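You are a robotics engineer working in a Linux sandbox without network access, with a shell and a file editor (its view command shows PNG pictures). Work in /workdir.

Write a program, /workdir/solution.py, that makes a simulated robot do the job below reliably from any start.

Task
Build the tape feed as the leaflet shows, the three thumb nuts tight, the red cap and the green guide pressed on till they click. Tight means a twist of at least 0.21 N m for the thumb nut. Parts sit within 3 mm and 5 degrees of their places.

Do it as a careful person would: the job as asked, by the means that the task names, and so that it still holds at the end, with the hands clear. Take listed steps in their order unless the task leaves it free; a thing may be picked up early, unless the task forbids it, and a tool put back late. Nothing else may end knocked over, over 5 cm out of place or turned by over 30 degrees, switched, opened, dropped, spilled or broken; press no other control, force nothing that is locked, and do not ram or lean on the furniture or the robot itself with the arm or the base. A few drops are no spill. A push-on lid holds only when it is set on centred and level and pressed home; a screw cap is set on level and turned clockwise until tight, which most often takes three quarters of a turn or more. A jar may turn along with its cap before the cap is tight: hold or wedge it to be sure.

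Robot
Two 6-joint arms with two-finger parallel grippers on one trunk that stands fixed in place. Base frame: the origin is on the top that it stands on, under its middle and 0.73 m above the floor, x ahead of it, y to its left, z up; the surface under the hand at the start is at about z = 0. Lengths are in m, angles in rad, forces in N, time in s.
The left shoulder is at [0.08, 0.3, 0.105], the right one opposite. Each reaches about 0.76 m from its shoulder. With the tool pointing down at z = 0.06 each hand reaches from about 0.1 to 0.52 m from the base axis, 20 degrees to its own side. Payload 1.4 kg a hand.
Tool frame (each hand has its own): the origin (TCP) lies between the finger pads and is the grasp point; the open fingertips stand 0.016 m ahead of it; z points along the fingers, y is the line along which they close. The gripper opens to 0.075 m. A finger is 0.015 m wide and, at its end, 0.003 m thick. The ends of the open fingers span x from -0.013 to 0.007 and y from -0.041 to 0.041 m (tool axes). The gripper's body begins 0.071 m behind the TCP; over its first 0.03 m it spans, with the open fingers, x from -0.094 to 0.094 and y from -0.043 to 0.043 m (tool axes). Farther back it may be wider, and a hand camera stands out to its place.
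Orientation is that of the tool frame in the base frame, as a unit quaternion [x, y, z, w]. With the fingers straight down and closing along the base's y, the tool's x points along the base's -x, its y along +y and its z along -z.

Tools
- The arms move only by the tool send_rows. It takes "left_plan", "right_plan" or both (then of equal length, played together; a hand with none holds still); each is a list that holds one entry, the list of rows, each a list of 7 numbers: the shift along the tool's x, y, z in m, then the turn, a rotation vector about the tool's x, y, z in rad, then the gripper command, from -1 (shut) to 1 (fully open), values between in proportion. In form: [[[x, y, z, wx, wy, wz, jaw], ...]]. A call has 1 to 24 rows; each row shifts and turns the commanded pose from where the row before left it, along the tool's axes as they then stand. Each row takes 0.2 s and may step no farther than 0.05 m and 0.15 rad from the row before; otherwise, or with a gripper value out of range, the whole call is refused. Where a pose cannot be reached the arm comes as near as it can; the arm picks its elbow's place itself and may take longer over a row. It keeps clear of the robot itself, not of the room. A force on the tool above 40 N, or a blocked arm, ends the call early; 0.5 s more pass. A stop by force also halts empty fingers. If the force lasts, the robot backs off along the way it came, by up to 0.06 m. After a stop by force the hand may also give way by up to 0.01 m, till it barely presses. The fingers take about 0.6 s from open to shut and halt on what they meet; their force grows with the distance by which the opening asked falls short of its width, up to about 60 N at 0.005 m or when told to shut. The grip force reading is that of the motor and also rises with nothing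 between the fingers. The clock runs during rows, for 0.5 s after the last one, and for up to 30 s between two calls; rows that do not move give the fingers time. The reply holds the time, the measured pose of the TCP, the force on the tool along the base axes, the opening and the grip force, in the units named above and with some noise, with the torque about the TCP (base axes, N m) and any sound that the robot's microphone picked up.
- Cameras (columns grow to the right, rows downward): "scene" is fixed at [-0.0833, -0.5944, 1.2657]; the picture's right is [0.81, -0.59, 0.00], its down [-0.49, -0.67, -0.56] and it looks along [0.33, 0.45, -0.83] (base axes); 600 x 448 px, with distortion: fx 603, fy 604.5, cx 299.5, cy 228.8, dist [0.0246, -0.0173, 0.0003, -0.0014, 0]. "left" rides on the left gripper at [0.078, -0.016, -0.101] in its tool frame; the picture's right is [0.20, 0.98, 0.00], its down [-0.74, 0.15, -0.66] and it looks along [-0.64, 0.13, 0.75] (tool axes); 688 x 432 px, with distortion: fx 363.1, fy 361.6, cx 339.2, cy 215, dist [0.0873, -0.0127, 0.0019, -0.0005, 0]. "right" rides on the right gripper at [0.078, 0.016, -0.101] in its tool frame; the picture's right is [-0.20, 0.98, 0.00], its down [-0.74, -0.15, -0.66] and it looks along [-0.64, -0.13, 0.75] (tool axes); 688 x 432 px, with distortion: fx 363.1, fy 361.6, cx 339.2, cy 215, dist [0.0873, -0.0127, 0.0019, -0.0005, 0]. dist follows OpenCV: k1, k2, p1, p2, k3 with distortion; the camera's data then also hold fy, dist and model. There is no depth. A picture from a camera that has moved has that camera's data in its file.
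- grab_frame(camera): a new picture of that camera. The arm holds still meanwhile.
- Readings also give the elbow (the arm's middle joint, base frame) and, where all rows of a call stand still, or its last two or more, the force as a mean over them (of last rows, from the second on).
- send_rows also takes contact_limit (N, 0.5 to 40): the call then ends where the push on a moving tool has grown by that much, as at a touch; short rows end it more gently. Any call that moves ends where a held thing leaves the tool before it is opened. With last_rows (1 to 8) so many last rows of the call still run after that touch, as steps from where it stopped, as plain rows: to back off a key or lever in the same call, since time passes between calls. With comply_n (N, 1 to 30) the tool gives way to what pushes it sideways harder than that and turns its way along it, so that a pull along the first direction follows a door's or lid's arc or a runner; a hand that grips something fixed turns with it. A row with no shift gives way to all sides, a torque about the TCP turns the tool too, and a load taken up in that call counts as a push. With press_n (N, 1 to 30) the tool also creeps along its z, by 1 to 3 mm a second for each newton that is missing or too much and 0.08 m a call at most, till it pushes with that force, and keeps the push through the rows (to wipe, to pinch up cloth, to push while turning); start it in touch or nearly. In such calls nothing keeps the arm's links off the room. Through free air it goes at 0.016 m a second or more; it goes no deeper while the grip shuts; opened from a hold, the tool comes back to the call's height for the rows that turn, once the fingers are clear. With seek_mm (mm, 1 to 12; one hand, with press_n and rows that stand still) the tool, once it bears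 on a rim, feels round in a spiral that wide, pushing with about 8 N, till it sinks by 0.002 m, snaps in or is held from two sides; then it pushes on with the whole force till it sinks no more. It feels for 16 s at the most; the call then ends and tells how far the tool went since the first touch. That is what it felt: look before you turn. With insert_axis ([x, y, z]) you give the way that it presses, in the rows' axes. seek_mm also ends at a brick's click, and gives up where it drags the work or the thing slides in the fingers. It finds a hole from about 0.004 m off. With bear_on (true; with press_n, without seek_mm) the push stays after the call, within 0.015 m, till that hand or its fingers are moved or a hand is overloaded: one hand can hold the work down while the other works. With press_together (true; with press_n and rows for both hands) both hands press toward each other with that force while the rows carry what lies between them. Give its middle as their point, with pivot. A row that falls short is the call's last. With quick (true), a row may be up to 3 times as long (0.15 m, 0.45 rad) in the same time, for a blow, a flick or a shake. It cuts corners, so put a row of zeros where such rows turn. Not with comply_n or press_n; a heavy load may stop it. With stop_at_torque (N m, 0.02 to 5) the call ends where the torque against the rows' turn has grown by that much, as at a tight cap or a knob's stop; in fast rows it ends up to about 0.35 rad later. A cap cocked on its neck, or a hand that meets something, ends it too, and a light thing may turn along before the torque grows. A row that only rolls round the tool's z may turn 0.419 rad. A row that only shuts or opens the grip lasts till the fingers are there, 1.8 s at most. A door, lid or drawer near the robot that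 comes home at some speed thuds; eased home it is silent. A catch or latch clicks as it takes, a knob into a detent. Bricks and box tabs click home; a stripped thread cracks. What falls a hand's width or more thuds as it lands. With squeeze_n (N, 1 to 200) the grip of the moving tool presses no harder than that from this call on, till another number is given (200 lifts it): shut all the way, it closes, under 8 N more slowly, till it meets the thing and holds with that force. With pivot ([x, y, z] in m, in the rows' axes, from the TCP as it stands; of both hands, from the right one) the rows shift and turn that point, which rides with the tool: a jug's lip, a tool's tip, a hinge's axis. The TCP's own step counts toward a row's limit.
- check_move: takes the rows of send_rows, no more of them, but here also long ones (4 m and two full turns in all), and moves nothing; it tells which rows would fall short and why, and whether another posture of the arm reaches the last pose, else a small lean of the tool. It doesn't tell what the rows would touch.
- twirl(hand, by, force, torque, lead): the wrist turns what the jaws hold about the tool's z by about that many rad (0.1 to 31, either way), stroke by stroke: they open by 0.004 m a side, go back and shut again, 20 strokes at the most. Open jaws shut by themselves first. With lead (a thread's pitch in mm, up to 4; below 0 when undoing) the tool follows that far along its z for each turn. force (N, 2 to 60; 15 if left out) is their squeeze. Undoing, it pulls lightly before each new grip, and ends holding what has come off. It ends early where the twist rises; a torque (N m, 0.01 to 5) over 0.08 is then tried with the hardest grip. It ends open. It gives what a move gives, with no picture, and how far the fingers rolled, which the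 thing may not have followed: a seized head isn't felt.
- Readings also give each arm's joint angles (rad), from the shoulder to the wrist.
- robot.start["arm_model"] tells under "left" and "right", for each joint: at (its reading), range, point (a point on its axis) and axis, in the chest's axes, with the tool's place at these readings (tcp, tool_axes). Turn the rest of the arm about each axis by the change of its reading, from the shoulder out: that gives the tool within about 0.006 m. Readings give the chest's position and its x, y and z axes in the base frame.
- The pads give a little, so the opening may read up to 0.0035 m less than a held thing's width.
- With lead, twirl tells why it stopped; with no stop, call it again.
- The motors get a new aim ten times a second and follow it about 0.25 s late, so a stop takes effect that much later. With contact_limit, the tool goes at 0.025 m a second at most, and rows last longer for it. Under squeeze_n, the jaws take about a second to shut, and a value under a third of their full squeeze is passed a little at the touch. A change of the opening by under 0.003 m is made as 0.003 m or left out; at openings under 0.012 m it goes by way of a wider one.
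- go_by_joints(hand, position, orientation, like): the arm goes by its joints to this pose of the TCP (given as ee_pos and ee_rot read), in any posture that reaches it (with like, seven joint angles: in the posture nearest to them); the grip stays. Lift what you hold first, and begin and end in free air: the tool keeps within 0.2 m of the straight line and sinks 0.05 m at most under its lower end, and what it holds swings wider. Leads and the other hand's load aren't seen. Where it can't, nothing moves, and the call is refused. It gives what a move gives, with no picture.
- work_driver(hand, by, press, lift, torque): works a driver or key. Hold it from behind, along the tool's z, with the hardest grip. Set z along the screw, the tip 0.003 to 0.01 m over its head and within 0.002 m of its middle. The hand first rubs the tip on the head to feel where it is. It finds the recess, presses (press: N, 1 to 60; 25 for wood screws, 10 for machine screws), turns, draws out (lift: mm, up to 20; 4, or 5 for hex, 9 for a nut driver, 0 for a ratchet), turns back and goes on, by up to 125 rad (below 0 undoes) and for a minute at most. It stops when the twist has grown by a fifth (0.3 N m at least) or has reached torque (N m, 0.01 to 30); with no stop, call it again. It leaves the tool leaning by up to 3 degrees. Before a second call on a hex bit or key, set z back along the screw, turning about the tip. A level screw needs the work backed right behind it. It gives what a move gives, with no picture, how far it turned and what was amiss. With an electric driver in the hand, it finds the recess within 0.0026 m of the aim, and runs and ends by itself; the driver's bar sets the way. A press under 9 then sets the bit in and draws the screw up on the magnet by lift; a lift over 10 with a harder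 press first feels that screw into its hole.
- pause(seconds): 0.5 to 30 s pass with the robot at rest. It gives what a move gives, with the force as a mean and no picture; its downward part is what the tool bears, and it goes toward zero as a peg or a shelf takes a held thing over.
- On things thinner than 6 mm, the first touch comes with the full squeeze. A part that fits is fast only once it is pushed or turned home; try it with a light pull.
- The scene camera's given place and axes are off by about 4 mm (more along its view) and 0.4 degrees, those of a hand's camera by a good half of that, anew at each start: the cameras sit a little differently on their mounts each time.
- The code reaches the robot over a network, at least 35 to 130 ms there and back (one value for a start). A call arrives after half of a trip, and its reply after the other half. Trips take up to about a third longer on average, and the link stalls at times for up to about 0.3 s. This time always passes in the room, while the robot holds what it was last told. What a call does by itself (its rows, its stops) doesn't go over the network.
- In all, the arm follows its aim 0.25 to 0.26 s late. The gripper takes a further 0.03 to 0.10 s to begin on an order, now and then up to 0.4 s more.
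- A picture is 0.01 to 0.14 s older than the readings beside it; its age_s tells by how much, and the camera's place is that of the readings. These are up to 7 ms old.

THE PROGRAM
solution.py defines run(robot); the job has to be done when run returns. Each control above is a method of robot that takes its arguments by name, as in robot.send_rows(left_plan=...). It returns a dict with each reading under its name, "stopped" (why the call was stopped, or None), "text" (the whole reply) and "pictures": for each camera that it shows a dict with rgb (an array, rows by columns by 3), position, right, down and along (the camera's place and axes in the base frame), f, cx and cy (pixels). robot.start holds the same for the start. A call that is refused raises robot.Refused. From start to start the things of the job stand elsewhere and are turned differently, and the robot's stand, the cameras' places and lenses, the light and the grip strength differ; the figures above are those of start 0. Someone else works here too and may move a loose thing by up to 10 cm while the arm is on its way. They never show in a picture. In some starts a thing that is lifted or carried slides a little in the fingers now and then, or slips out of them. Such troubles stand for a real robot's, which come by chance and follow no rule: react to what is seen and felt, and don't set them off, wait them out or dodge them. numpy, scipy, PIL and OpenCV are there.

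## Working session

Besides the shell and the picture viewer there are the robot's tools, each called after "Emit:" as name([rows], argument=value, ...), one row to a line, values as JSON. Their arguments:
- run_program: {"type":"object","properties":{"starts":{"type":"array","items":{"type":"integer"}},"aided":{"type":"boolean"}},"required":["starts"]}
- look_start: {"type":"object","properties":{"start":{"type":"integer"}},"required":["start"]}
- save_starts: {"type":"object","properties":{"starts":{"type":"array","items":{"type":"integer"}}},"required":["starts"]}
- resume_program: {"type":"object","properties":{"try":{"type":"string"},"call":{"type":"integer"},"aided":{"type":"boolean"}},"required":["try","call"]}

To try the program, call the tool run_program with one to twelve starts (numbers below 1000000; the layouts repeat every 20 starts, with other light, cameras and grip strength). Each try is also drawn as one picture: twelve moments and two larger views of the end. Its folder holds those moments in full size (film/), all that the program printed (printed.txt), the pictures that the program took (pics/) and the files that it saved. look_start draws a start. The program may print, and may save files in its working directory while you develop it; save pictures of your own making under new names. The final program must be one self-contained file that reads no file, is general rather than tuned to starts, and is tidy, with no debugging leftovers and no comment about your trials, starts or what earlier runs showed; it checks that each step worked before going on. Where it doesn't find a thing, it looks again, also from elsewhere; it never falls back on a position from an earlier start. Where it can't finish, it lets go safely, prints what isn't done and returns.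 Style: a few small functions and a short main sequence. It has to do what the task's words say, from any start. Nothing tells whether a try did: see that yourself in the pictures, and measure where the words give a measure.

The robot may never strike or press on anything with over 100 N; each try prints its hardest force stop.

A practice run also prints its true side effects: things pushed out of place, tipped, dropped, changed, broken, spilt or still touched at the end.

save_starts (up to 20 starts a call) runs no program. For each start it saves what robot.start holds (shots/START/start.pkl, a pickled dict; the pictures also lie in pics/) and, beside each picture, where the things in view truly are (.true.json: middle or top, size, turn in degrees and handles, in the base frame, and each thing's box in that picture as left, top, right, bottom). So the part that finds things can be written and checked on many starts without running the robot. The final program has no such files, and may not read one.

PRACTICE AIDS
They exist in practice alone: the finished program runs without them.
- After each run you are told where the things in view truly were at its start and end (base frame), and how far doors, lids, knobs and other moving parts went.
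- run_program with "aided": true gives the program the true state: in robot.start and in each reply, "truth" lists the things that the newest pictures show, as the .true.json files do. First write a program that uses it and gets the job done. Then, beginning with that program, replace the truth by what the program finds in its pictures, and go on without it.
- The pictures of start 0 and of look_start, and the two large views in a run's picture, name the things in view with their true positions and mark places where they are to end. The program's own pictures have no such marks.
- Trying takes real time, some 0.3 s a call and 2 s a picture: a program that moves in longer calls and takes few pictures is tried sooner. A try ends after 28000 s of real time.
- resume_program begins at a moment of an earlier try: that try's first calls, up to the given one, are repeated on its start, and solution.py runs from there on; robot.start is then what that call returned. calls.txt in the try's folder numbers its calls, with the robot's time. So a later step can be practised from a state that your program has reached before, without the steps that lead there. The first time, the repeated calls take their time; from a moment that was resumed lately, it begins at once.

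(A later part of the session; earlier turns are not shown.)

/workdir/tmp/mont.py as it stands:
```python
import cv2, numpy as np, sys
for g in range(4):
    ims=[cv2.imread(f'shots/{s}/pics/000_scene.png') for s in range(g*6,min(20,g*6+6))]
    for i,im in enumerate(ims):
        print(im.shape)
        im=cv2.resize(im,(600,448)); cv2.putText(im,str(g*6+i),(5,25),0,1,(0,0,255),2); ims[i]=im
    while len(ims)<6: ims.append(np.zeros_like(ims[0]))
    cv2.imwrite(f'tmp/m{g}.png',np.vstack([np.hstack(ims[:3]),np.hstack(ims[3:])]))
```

View /workdir/tmp/a.png

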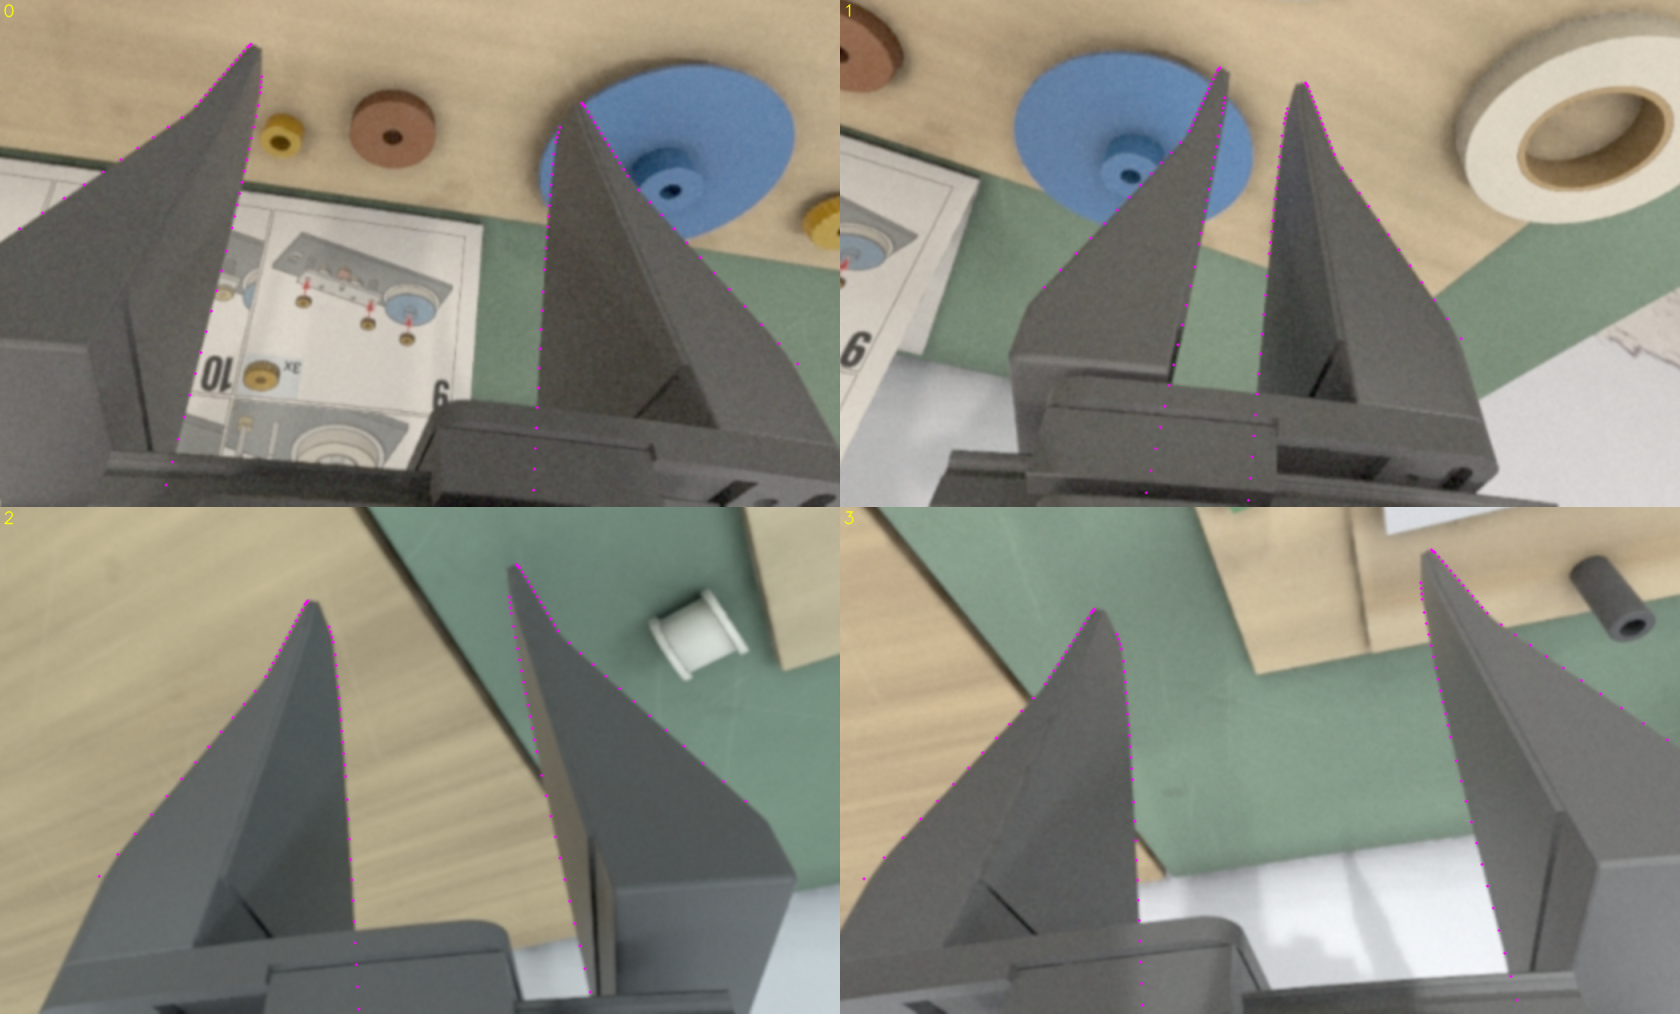

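```bash
cd /workdir; ls; ls dev dev/src runs; cat dev/src/00_head.py dev/src/10_geom.py dev/src/30_vision.py
```

```text
dev
pics
runs
shots
solution.py
start0
tmp
dev:
ba.pkl
ba.py
ba2.py
e1.py
e2.py
fingers.py
fit0.py
grip.py
kin.py
mont.py
src
vis0.py

dev/src:
00_head.py
10_geom.py
30_vision.py

runs:
002_start1
003_start0
004_start0
005_start0
006_start0
"""Builds the tape feed with two arms, guided by the hand cameras."""
import itertools
from dataclasses import dataclass

import cv2
import numpy as np
from numpy.linalg import norm
from scipy.spatial import ConvexHull
from scipy.spatial.transform import Rotation

# ---------------------------------------------------------------- poses and solids

MM = 0.001
DEG = np.pi / 180
EYE = np.eye(4)


def pose(place=(0, 0, 0), turn=(0, 0, 0)):
    """4 x 4 pose from a place and a rotation vector or matrix."""
    out = np.eye(4)
    turn = np.asarray(turn, float)
    out[:3, :3] = turn if turn.ndim == 2 else cv2.Rodrigues(turn)[0]
    out[:3, 3] = place
    return out


def inv(a):
    return pose(-a[:3, 3] @ a[:3, :3], a[:3, :3].T)


def step(twist):
    return pose(twist[:3], twist[3:])


def twist(a, b):
    """Shift and turn, in the axes of a, that lead from a to b."""
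    d = inv(a) @ b
    return np.r_[d[:3, 3], Rotation.from_matrix(d[:3, :3]).as_rotvec()]


def carry(a, points):
    return points @ a[:3, :3].T + a[:3, 3]


def raised(a, height):
    return pose((0, 0, height)) @ a


def pointing(place, yaw, tilt):
    """Tool pose with the fingers down, swung by tilt towards the heading yaw."""
    return pose(place, (0, 0, yaw)) @ pose(turn=(0, np.pi - tilt, 0))


def lean(a):
    """Angle between the z axis of a pose and the vertical."""
    return np.arccos(np.clip(a[2, 2], -1, 1))


class Solid:
    """Convex body given by its corners in mm, with sample points along its edges."""

    def __init__(self, corners, holes=()):
        self.corners = np.array(corners, float) * MM
        hull = ConvexHull(self.corners)
        self.planes = np.unique(hull.equations.round(7), axis=0)
        self.middle = (self.corners.min(0) + self.corners.max(0)) / 2
        self.radius = norm(self.corners - self.middle, axis=1).max()
        rows = []
        for i, others in enumerate(hull.neighbors):
            for k, j in enumerate(others):
                one, two = hull.equations[[i, j], :3]
                if i < j and one @ two < 0.9999:
                    a, b = self.corners[np.delete(hull.simplices[i], k)]
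                    n = int(np.ceil(norm(b - a) / max(2 * MM, self.radius / 50)))
                    rows += [np.r_[a + (b - a) * (m + 0.5) / n, (b - a) / n, one, two, one @ two < 0.5]
                             for m in range(n)]
        for x, y, z, radius, side in holes:
            rim = np.array(circle(radius, z, (x, y))) * MM
            rows += [np.r_[(a + b) / 2, b - a, 0, 0, side, 0, 0, side, 1]
                     for a, b in zip(rim, np.roll(rim, 1, 0))]
        self.edges = np.array(rows)

    def outline(self, eye):
        """Rows (point, piece of edge) of the contours and creases that face the eye."""
        ray = eye - self.edges[:, :3]
        one = (ray * self.edges[:, 6:9]).sum(1) > 0
        two = (ray * self.edges[:, 9:12]).sum(1) > 0
        return self.edges[(one != two) | (one & (self.edges[:, 12] > 0)), :6]

    def distance(self, points):
        return (points @ self.planes[:, :3].T + self.planes[:, 3]).max(1)

    def hides(self, points, eye, margin):
        """Which points lie behind the solid, grown by margin, as seen from the eye."""
        a = points @ self.planes[:, :3].T + self.planes[:, 3] - margin
        b = self.planes[:, :3] @ eye + self.planes[:, 3] - margin
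        cut = a / np.where(a == b, 1e-12, a - b)
        enters = np.where(a > 0, np.where(b > 0, np.inf, cut), 0).max(1)
        return enters < np.where((a <= 0) & (b > 0), cut, 1).min(1)


def circle(radius, z, at=(0, 0), sides=40):
    angles = np.arange(sides) * 2 * np.pi / sides
    radius /= np.cos(np.pi / sides)
    return [(at[0] + radius * np.cos(a), at[1] + radius * np.sin(a), z) for a in angles]


def disc(radius, foot, top, bore=0, chamfer=0, at=(0, 0), faces=(1, -1)):
    rims = circle(radius, foot, at) + circle(radius - chamfer, top, at)
    if chamfer:
        rims += circle(radius, top - chamfer, at)
    return Solid(rims, [(*at, top if s > 0 else foot, bore, s) for s in faces if bore])


def box(xs, ys, zs, holes=()):
    return Solid(list(itertools.product(xs, ys, zs)), holes)


def joined(*solids):
    """Solids of one colour, without the edges along which they meet."""
    for solid, other in itertools.permutations(solids, 2):
        solid.edges = solid.edges[other.distance(solid.edges[:, :3]) > 0.1 * MM]
    return list(solids)


def placed(solids, where=EYE):
    return [(solid, where) for solid in solids]


def clearance(points, bodies, enough=0.03):
    """Least distance of the points from the placed solids, up to enough."""
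    least = enough
    for solid, where in bodies:
        near = norm(points - carry(where, solid.middle), axis=1) < solid.radius + max(least, 0)
        if near.any():
            least = min(least, solid.distance(carry(inv(where), points[near])).min())
    return least

# ---------------------------------------------------------------- pictures

GAMMA = 1.0


class View:
    """A picture, the pose of its camera, and the solids of the hand that took it."""

    def __init__(self, picture):
        axes = np.array([picture[k] for k in ("right", "down", "along")]).T
        self.read = pose(picture["position"], Rotation.from_matrix(axes).as_matrix())
        self.camera = self.read
        self.focal = np.array([picture["f"], picture.get("fy", picture["f"])])
        self.centre = np.array([picture["cx"], picture["cy"]])
        self.dist = np.array(picture.get("dist", np.zeros(5)), float)
        self.rgb = cv2.GaussianBlur(np.float32(picture["rgb"]), (0, 0), 0.6)
        self.size = np.array(self.rgb.shape[1::-1])
        self.hand = []

    def project(self, points):
        x, y, z = np.moveaxis(carry(inv(self.camera), points), -1, 0)
        x, y = x / np.maximum(z, 1e-3), y / np.maximum(z, 1e-3)
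        k1, k2, p1, p2, k3 = self.dist
        r = np.minimum(x * x + y * y, 3)
        bulge = 1 + r * (k1 + r * (k2 + r * k3))
        bent = [x * bulge + 2 * p1 * x * y + p2 * (r + 2 * x * x),
                y * bulge + 2 * p2 * x * y + p1 * (r + 2 * y * y)]
        return np.stack(bent, -1) * self.focal + self.centre

    def cast(self, pixels, height):
        """The points at that height which the pixels show."""
        flat = (np.reshape(pixels, (-1, 1, 2)) - self.centre) / self.focal
        flat = cv2.undistortPoints(flat, np.eye(3), self.dist)[:, 0]
        rays = np.c_[flat, np.ones(len(flat))] @ self.camera[:3, :3].T
        return self.camera[:3, 3] + rays * (height - self.camera[2, 3]) / np.minimum(rays[:, 2:], -1e-3)

    def sample(self, pixels):
        return cv2.remap(self.rgb, np.float32(pixels), None, cv2.INTER_LINEAR, borderMode=cv2.BORDER_REPLICATE)

    def sees(self, points, bodies=()):
        """Which points are in the picture and hidden neither by the hand nor by the bodies."""
        eye = self.camera[:3, 3]
        pixels = self.project(points)
        seen = ((pixels > 3) & (pixels < self.size - 4)).all(1) & ((points - eye) @ self.camera[:3, 2] > 0.02)
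        rays = (points - eye) / norm(points - eye, axis=1)[:, None]
        for margin, group in ((0.7 * MM, self.hand), (-0.2 * MM, bodies)):
            for solid, where in group:
                near = seen & (norm(np.cross(carry(where, solid.middle) - eye, rays), axis=1) < solid.radius + MM)
                if near.any():
                    back = inv(where)
                    seen[near] = ~solid.hides(carry(back, points[near]), carry(back, eye), margin)
        return seen

    def outline(self, bodies, blockers=()):
        """Points on the visible edges of the bodies, and the piece of edge that each stands for."""
        rows = []
        for solid, where in bodies:
            edges = solid.outline(carry(inv(where), self.camera[:3, 3]))
            rows.append(np.c_[carry(where, edges[:, :3]), edges[:, 3:] @ where[:3, :3].T])
        rows = np.vstack(rows)
        rows = rows[self.sees(rows[:, :3], [*bodies, *blockers])]
        return rows[:, :3], rows[:, 3:]

    def edges(self, points, pieces, reach):
        """For each point: the edge's normal, its length, and the offset and contrast of the picture's edge."""
        pixels = self.project(points)
        along = self.project(points + pieces / 2) - self.project(points - pieces / 2)
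        length = norm(along, axis=1) + 1e-9
        along /= length[:, None]
        normal = along[:, ::-1] * (1, -1)
        offsets = np.arange(-reach - 1.5, reach + 1.6, 0.5)
        line = pixels[:, None] + offsets[:, None] * normal[:, None]
        colour = (sum(self.sample(line + s * along[:, None]) for s in (-1, 0, 1)) / 765) ** GAMMA
        colour = 2 * colour - colour.mean(2, keepdims=True)
        slope = norm(colour[:, 4:] - colour[:, :-4], axis=2)
        before, at, after, offsets = slope[:, :-2], slope[:, 1:-1], slope[:, 2:], offsets[3:-3]
        peaks = at * (at > before) * (at >= after) * np.exp(-0.5 * (offsets / reach) ** 2)
        best = np.arange(len(points)), peaks.argmax(1)
        shift = (before - after)[best] / np.minimum((before + after - 2 * at)[best], -1e-9) / 4
        contrast = peaks[best] / (colour.mean((1, 2)) + 0.1)
        return normal, np.minimum(length, 4), offsets[best[1]] + np.clip(shift, -0.3, 0.3), contrast


@dataclass
class Match:
    shift: np.ndarray       # twist in the frame of the fit
    spread: np.ndarray      # its covariance
    support: float          # share of the visible outline that lies on an edge
    length: float           # length of the visible outline in pixels


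def fit(bodies, frame, spread, views, blockers=(), reaches=(6, 3, 2, 2)):
    """Shifts the bodies, by a twist in frame with that prior covariance, onto the edges in the views."""
    shift, prior = np.zeros(6), np.linalg.inv(spread)
    for reach in reaches:
        moved = frame @ step(shift)
        now = [(solid, moved @ inv(frame) @ where) for solid, where in bodies]
        rows = [np.zeros((0, 9))]
        for view in views:
            points, pieces = view.outline(now, blockers)
            if len(points):
                normal, length, offset, contrast = view.edges(points, pieces, reach)
                local, pixels = carry(inv(moved), points), view.project(points)
                slopes = [((view.project(carry(moved @ step(d), local)) - pixels) * normal).sum(1) / 1e-5
                          for d in np.eye(6) * 1e-5]
                rows.append(np.c_[np.array(slopes).T, offset, length, contrast])
        rows = np.vstack(rows)
        slopes, (offset, length, contrast) = rows[:, :6], rows[:, 6:].T
        trust = length * np.clip(contrast / 0.3 - 0.15, 0, 1) / 6
        change = np.zeros(6)
        for scale in np.geomspace(reach, 0.3 * reach, 5):
            weight = trust / (1 + ((offset - slopes @ change) / scale) ** 2) ** 2
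            normal = slopes.T @ (slopes * weight[:, None]) + prior
            change = np.linalg.solve(normal, slopes.T @ (weight * offset) - prior @ shift)
        shift = twist(frame, moved @ step(change))
    hits = (np.abs(offset - slopes @ change) < 1) * np.clip(contrast / 0.12 - 0.4, 0, 1)
    return Match(shift, np.linalg.inv(normal), (hits * length).sum() / max(length.sum(), 1), length.sum())


def spread_of(mm, degrees):
    return np.diag(np.r_[np.broadcast_to(mm, 3) * MM, np.broadcast_to(degrees, 3) * DEG] ** 2)
```

```bash
cd /workdir; cat dev/kin.py; cat dev/vis0.py; cat dev/mont.py; cat dev/ba2.py
```

```text
import numpy as np, pickle
from scipy.spatial.transform import Rotation as Rot
JOINTS=[0,1,3,4,5,6]
def pose(R=np.eye(3),p=(0,0,0)):
    T=np.eye(4); T[:3,:3]=R; T[:3,3]=p; return T
def rot(v): return Rot.from_rotvec(v).as_matrix()
def inv(T): return pose(T[:3,:3].T,-T[:3,:3].T@T[:3,3])
def twist(A,B):
    D=inv(A)@B
    return np.r_[D[:3,3],Rot.from_matrix(D[:3,:3]).as_rotvec()]
def tool(p,yaw=0,tilt=0):
    return pose(rot([0,0,yaw])@rot([0,np.pi-tilt,0]),p)
class Kin:
    def __init__(s,start,h):
        m=start['arm_model'][h]; c=np.array(start['chest position'])
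        s.q0=np.array(m['at'])[JOINTS]; s.lim=np.array(m['range'])[JOINTS]
        s.pt=np.array(m['point'])[JOINTS]+c; a=np.array(m['axis'])[JOINTS]; s.ax=a/np.linalg.norm(a,axis=1)[:,None]
        s.T0=pose(Rot.from_matrix(np.array(m['tool_axes']).T).as_matrix(),np.array(m['tcp'])+c)
    def fk(s,q,jac=False):
        T=np.eye(4); A=[];P=[]
        for a,p,R in zip(s.ax,s.pt,rot(s.ax*(q-s.q0)[:,None])):
            A.append(T[:3,:3]@a);P.append(T[:3,:3]@p+T[:3,3])
            T=T@pose(R,p-R@p)
        T=T@s.T0
        if jac:
            A=np.array(A);return T,np.vstack([np.cross(A,T[:3,3]-np.array(P)).T,A.T])
        return T
    def ik(s,T,q=None):
        q=s.q0.copy() if q is None else q.copy()
        for i in range(60):
            F,J=s.fk(q,True)
            e=np.r_[T[:3,3]-F[:3,3],Rot.from_matrix(T[:3,:3]@F[:3,:3].T).as_rotvec()]
            if np.abs(e).max()<1e-6: return q
            d=np.linalg.solve(J.T@J+1e-5*np.eye(6),J.T@e); d*=min(1,0.4/np.abs(d).max())
            q=np.clip(q+d,s.lim[:,0],s.lim[:,1])
        return None
class Hand:
    def __init__(s,robot,h):
        s.robot=robot;s.h=h;s.k=Kin(robot.start,h);s.jaw=1;s.log=[];s.read(robot.start);s.cmd=s.T.copy()
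    def read(s,r):
        h=s.h; s.r=r; s.T=pose(Rot.from_quat(r[h+'_ee_rot']).as_matrix(),r[h+'_ee_pos']); s.q=np.array(r[h+'_joint angles'])[JOINTS]
    def rec(s,tag):
        s.log.append(dict(tag=tag,cmd=s.cmd.copy(),r={k:v for k,v in s.r.items() if k not in('pictures',)}))
    def go(s,T):
        s.read(s.robot.go_by_joints(hand=s.h,position=list(T[:3,3]),orientation=list(Rot.from_matrix(T[:3,:3]).as_quat()))); s.cmd=T.copy(); s.rec('go')
    def path(s,Ts,hold=0,**kw):
        rows=[]
        for T in Ts:
            A=s.cmd; w=twist(A,T); n=int(max(np.linalg.norm(w[:3])/0.04,np.linalg.norm(w[3:])/0.13))+1
            for i in range(1,n+1):
                B=A@pose(rot(w[3:]*i/n),w[:3]*i/n); rows.append([*map(float,twist(s.cmd,B)),s.jaw]); s.cmd=B
        rows+=[[0,0,0,0,0,0,s.jaw]]*hold
        for i in range(0,len(rows),24): s.read(s.robot.send_rows(**{s.h+'_plan':[rows[i:i+24]]},**kw))
        s.rec('rows')
    def pic(s,cam=None):
        cam=cam or s.h
        r=s.robot.grab_frame(camera=cam); p=r['pictures'][cam]; s.log[-1].setdefault('pics',[]).append((cam,p)); s.log[-1]['truth']=r.get('truth'); return p
import numpy as np, cv2, pickle, sys
from kin import *
def campose(p): return pose(Rot.from_matrix(np.array([p['right'],p['down'],p['along']]).T).as_matrix(),p['position'])
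def Kof(p): return np.array([[p['f'],0,p['cx']],[0,p['fy'],p['cy']],[0,0,1.]])
def proj(p,C,X):
    Y=(np.asarray(X,float)-C[:3,3])@C[:3,:3]; z=np.maximum(Y[...,2],1e-3); x=Y[...,0]/z;y=Y[...,1]/z
    k1,k2,p1,p2,k3=p['dist']; r=np.minimum(x*x+y*y,2.5); s=1+r*(k1+r*(k2+r*k3))
    return np.stack([p['f']*(x*s+2*p1*x*y+p2*(r+2*x*x))+p['cx'],p['fy']*(y*s+p1*(r+2*y*y)+2*p2*x*y)+p['cy']],-1)
def ortho(p,C,z,x0,x1,y0,y1,res=0.001):
    X,Y=np.meshgrid(np.arange(x1,x0,-res),np.arange(y1,y0,-res),indexing='ij')
    uv=proj(p,C,np.stack([X,Y,0*X+z],-1)).astype(np.float32)
    return cv2.remap(p['rgb'],uv[...,0],uv[...,1],cv2.INTER_LINEAR)
def load(run):
    out=[]
    for h,lg in zip(('left','right'),pickle.load(open(run+'/log.pkl','rb'))):
        for e in lg:
            for cam,p in e.get('pics',[]):
                r=e['r']; out.append(dict(h=h,cam=cam,p=p,C=campose(p),r=r,q=np.array(r[h+'_joint angles'])[JOINTS],T=pose(Rot.from_quat(r[h+'_ee_rot']).as_matrix(),r[h+'_ee_pos']),cmd=e['cmd'],truth=e.get('truth')))
    return out
import cv2,numpy as np,sys
def mont(ims,cols,out='/workdir/tmp/a.png',scale=1.0,labels=None):
    ims=[np.ascontiguousarray(i) for i in ims]
    h,w=ims[0].shape[:2]; h=int(h*scale);w=int(w*scale)
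    ims=[cv2.resize(i,(w,h),interpolation=cv2.INTER_AREA if scale<1 else cv2.INTER_CUBIC) for i in ims]
    for k,i in enumerate(ims): cv2.putText(i,str(labels[k] if labels else k),(3,16),0,0.55,(0,255,255),1,cv2.LINE_AA)
    while len(ims)%cols: ims.append(ims[0]*0)
    cv2.imwrite(out,np.vstack([np.hstack(ims[i:i+cols]) for i in range(0,len(ims),cols)]))
if __name__=='__main__':
    fs=sys.argv[3:]; mont([cv2.imread(f) for f in fs],int(sys.argv[1]),scale=float(sys.argv[2]),labels=[f.split('/')[-1][:-4] for f in fs])
from ba import *
import sys
np.set_printoptions(precision=2,suppress=True,linewidth=200)
st=pickle.load(open('../shots/0/start.pkl','rb')); KK={h:Kin(st,h) for h in('left','right')}
def basis(v):
    k=KK[v['h']]; T,J=k.fk(v['q'],True); Rt=T[:3,:3].T; Jt=np.vstack([Rt@J[:3],Rt@J[3:]])
    qc=k.ik(v['cmd'],v['q']); lag=np.clip((qc-v['q'])/0.004,-1,1) if qc is not None else np.zeros(6)
    w=T[:3,3]-0.15*T[:3,2]; tau=J[2]+np.cross(J[3:].T,w-T[:3,3])[:,2]
    return np.hstack([Jt,Jt*tau/0.3,Jt*lag,np.eye(6),np.block([[Rt,np.cross(Rt.T,Rt@(T[:3,3]-k.pt[0])).T],[0*Rt,Rt]])])
SIG=np.r_[[.03]*6,[.02]*6,[.003]*6,[.003]*3,[.005]*3,[.003]*3,[.003]*3]
if __name__=='__main__':
    G0=dict(G); keys=list(G); g,ds=pickle.load(open('ba.pkl','rb')); G.update(g)
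    G0.update(nz=23.3,spz=19.5,rz=19.3,oz=35.3,vz=53.3,kz=25.3,gz=33.3,pthz=28.3,tz=28.3,chz=38.3); 
    fixed=('n0x','n0y','n1x','n1y','s0x','s0y','s1x','s1y','s2x','s2y','rx','ry','ptx','pty','cx','cy','tx','ty','o0x','o0y','o1x','o1y','vx','vy','kx','ky','by0','by1','nz','spz','rz','oz','vz','kz','gz','pthz','tz','chz')
    sig=np.array([(0.1 if k[-1]=='z' else 0.2) if k in fixed else 8 for k in keys]); sig[keys.index('of')]=0.1
    for v,d in zip(V,ds): v['d']=d; v['A']=basis(v)
    m=len(SIG); th={}
    for h in KK:
        vs=[v for v in V if v['h']==h]; W=np.ones((len(vs),6))/np.array([.001]*3+[.003]*3)
        for it in range(10):
            A=np.vstack([v['A']*w[:,None] for v,w in zip(vs,W)]); y=np.concatenate([v['d']*w for v,w in zip(vs,W)]); th[h]=np.linalg.solve(A.T@A+np.diag(1/SIG**2),A.T@y)
            e=np.array([v['d']-v['A']@th[h] for v in vs])/np.array([.001]*3+[.003]*3); W=1/np.sqrt(1+(e**2).sum(1,keepdims=True))/np.array([.001]*3+[.003]*3)
        for v in vs: v['d']=v['A']@th[h]
    for R,sc,se in [(5,2,0.3)]*3+[(3,1,0.5)]*3+[(2,.7,1)]*4:
        S=model(G); PL={k:planes(s) for k,s in S.items() if k[:2] not in('bh',) and k!='socki'}
        n=len(keys);N=n+6*len(V)+2*m;H=np.zeros((N,N));b=np.zeros(N); allr=[]
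        dS=[model({**G,k:G[k]+.01}) for k in keys]
        for i,v in enumerate(V):
            obs=observe(v,S,PL,R); r=resid(v,S,obs); w=np.concatenate([o[3] for o in obs.values()])/(1+(r/sc)**2)/1.0**2; J=np.zeros((len(r),n+6))
            for j in range(6): J[:,n+j]=(resid(v,S,obs,v['d']+np.eye(6)[j]*1e-5)-r)/1e-5
            s0=0
            for k,o in obs.items():
                sl=slice(s0,s0+len(o[0])); s0+=len(o[0])
                for j in range(n):
                    if dS[j][k]!=S[k]: J[sl,j]=(resid(v,dS[j],{k:o})-r[sl])/.01
            ix=np.r_[:n,n+6*i:n+6*i+6]; H[np.ix_(ix,ix)]+=J.T@(J*w[:,None]); b[ix]+=J.T@(w*r); allr.append(r); v['info']=(J.T@(J*w[:,None]))[n:,n:]
            o=n+6*len(V)+m*(v['h']=='right'); ix=np.r_[n+6*i:n+6*i+6,o:o+m]; W=1/np.array([.001]*3+[.003]*3)/se; J=np.hstack([np.eye(6),-v['A']])*W[:,None]; e=(v['d']-v['A']@th[v['h']])*W
            H[np.ix_(ix,ix)]+=J.T@J;b[ix]+=J.T@e
        P=np.r_[1/sig**2,np.zeros(6*len(V)),1/SIG**2,1/SIG**2]; x=np.r_[[G[k]-G0[k] for k in keys],np.zeros(6*len(V)),th['left'],th['right']]
        dx=-np.linalg.solve(H+np.diag(P),b+P*x)
        for j,k in enumerate(keys): G[k]+=dx[j]
        for i,v in enumerate(V): v['d']=v['d']+dx[n+6*i:n+6*i+6]
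        th['left']=th['left']+dx[-2*m:-m]; th['right']=th['right']+dx[-m:]
    print(np.median(np.abs(np.concatenate(allr))))
    pickle.dump((G,[v['d'] for v in V]),open('ba.pkl','wb'))
    print(' '.join(f'{k}={x:.1f}' for k,x in G.items()))
    for h in th:
        print(h);print(th[h].reshape(-1,6)*1000)
        e=np.array([v['d']-v['A']@th[h] for v in V[:40] if v['h']==h])*1000; print('rms',np.sqrt((e**2).mean(0)),'max',np.abs(e).max(0))
```

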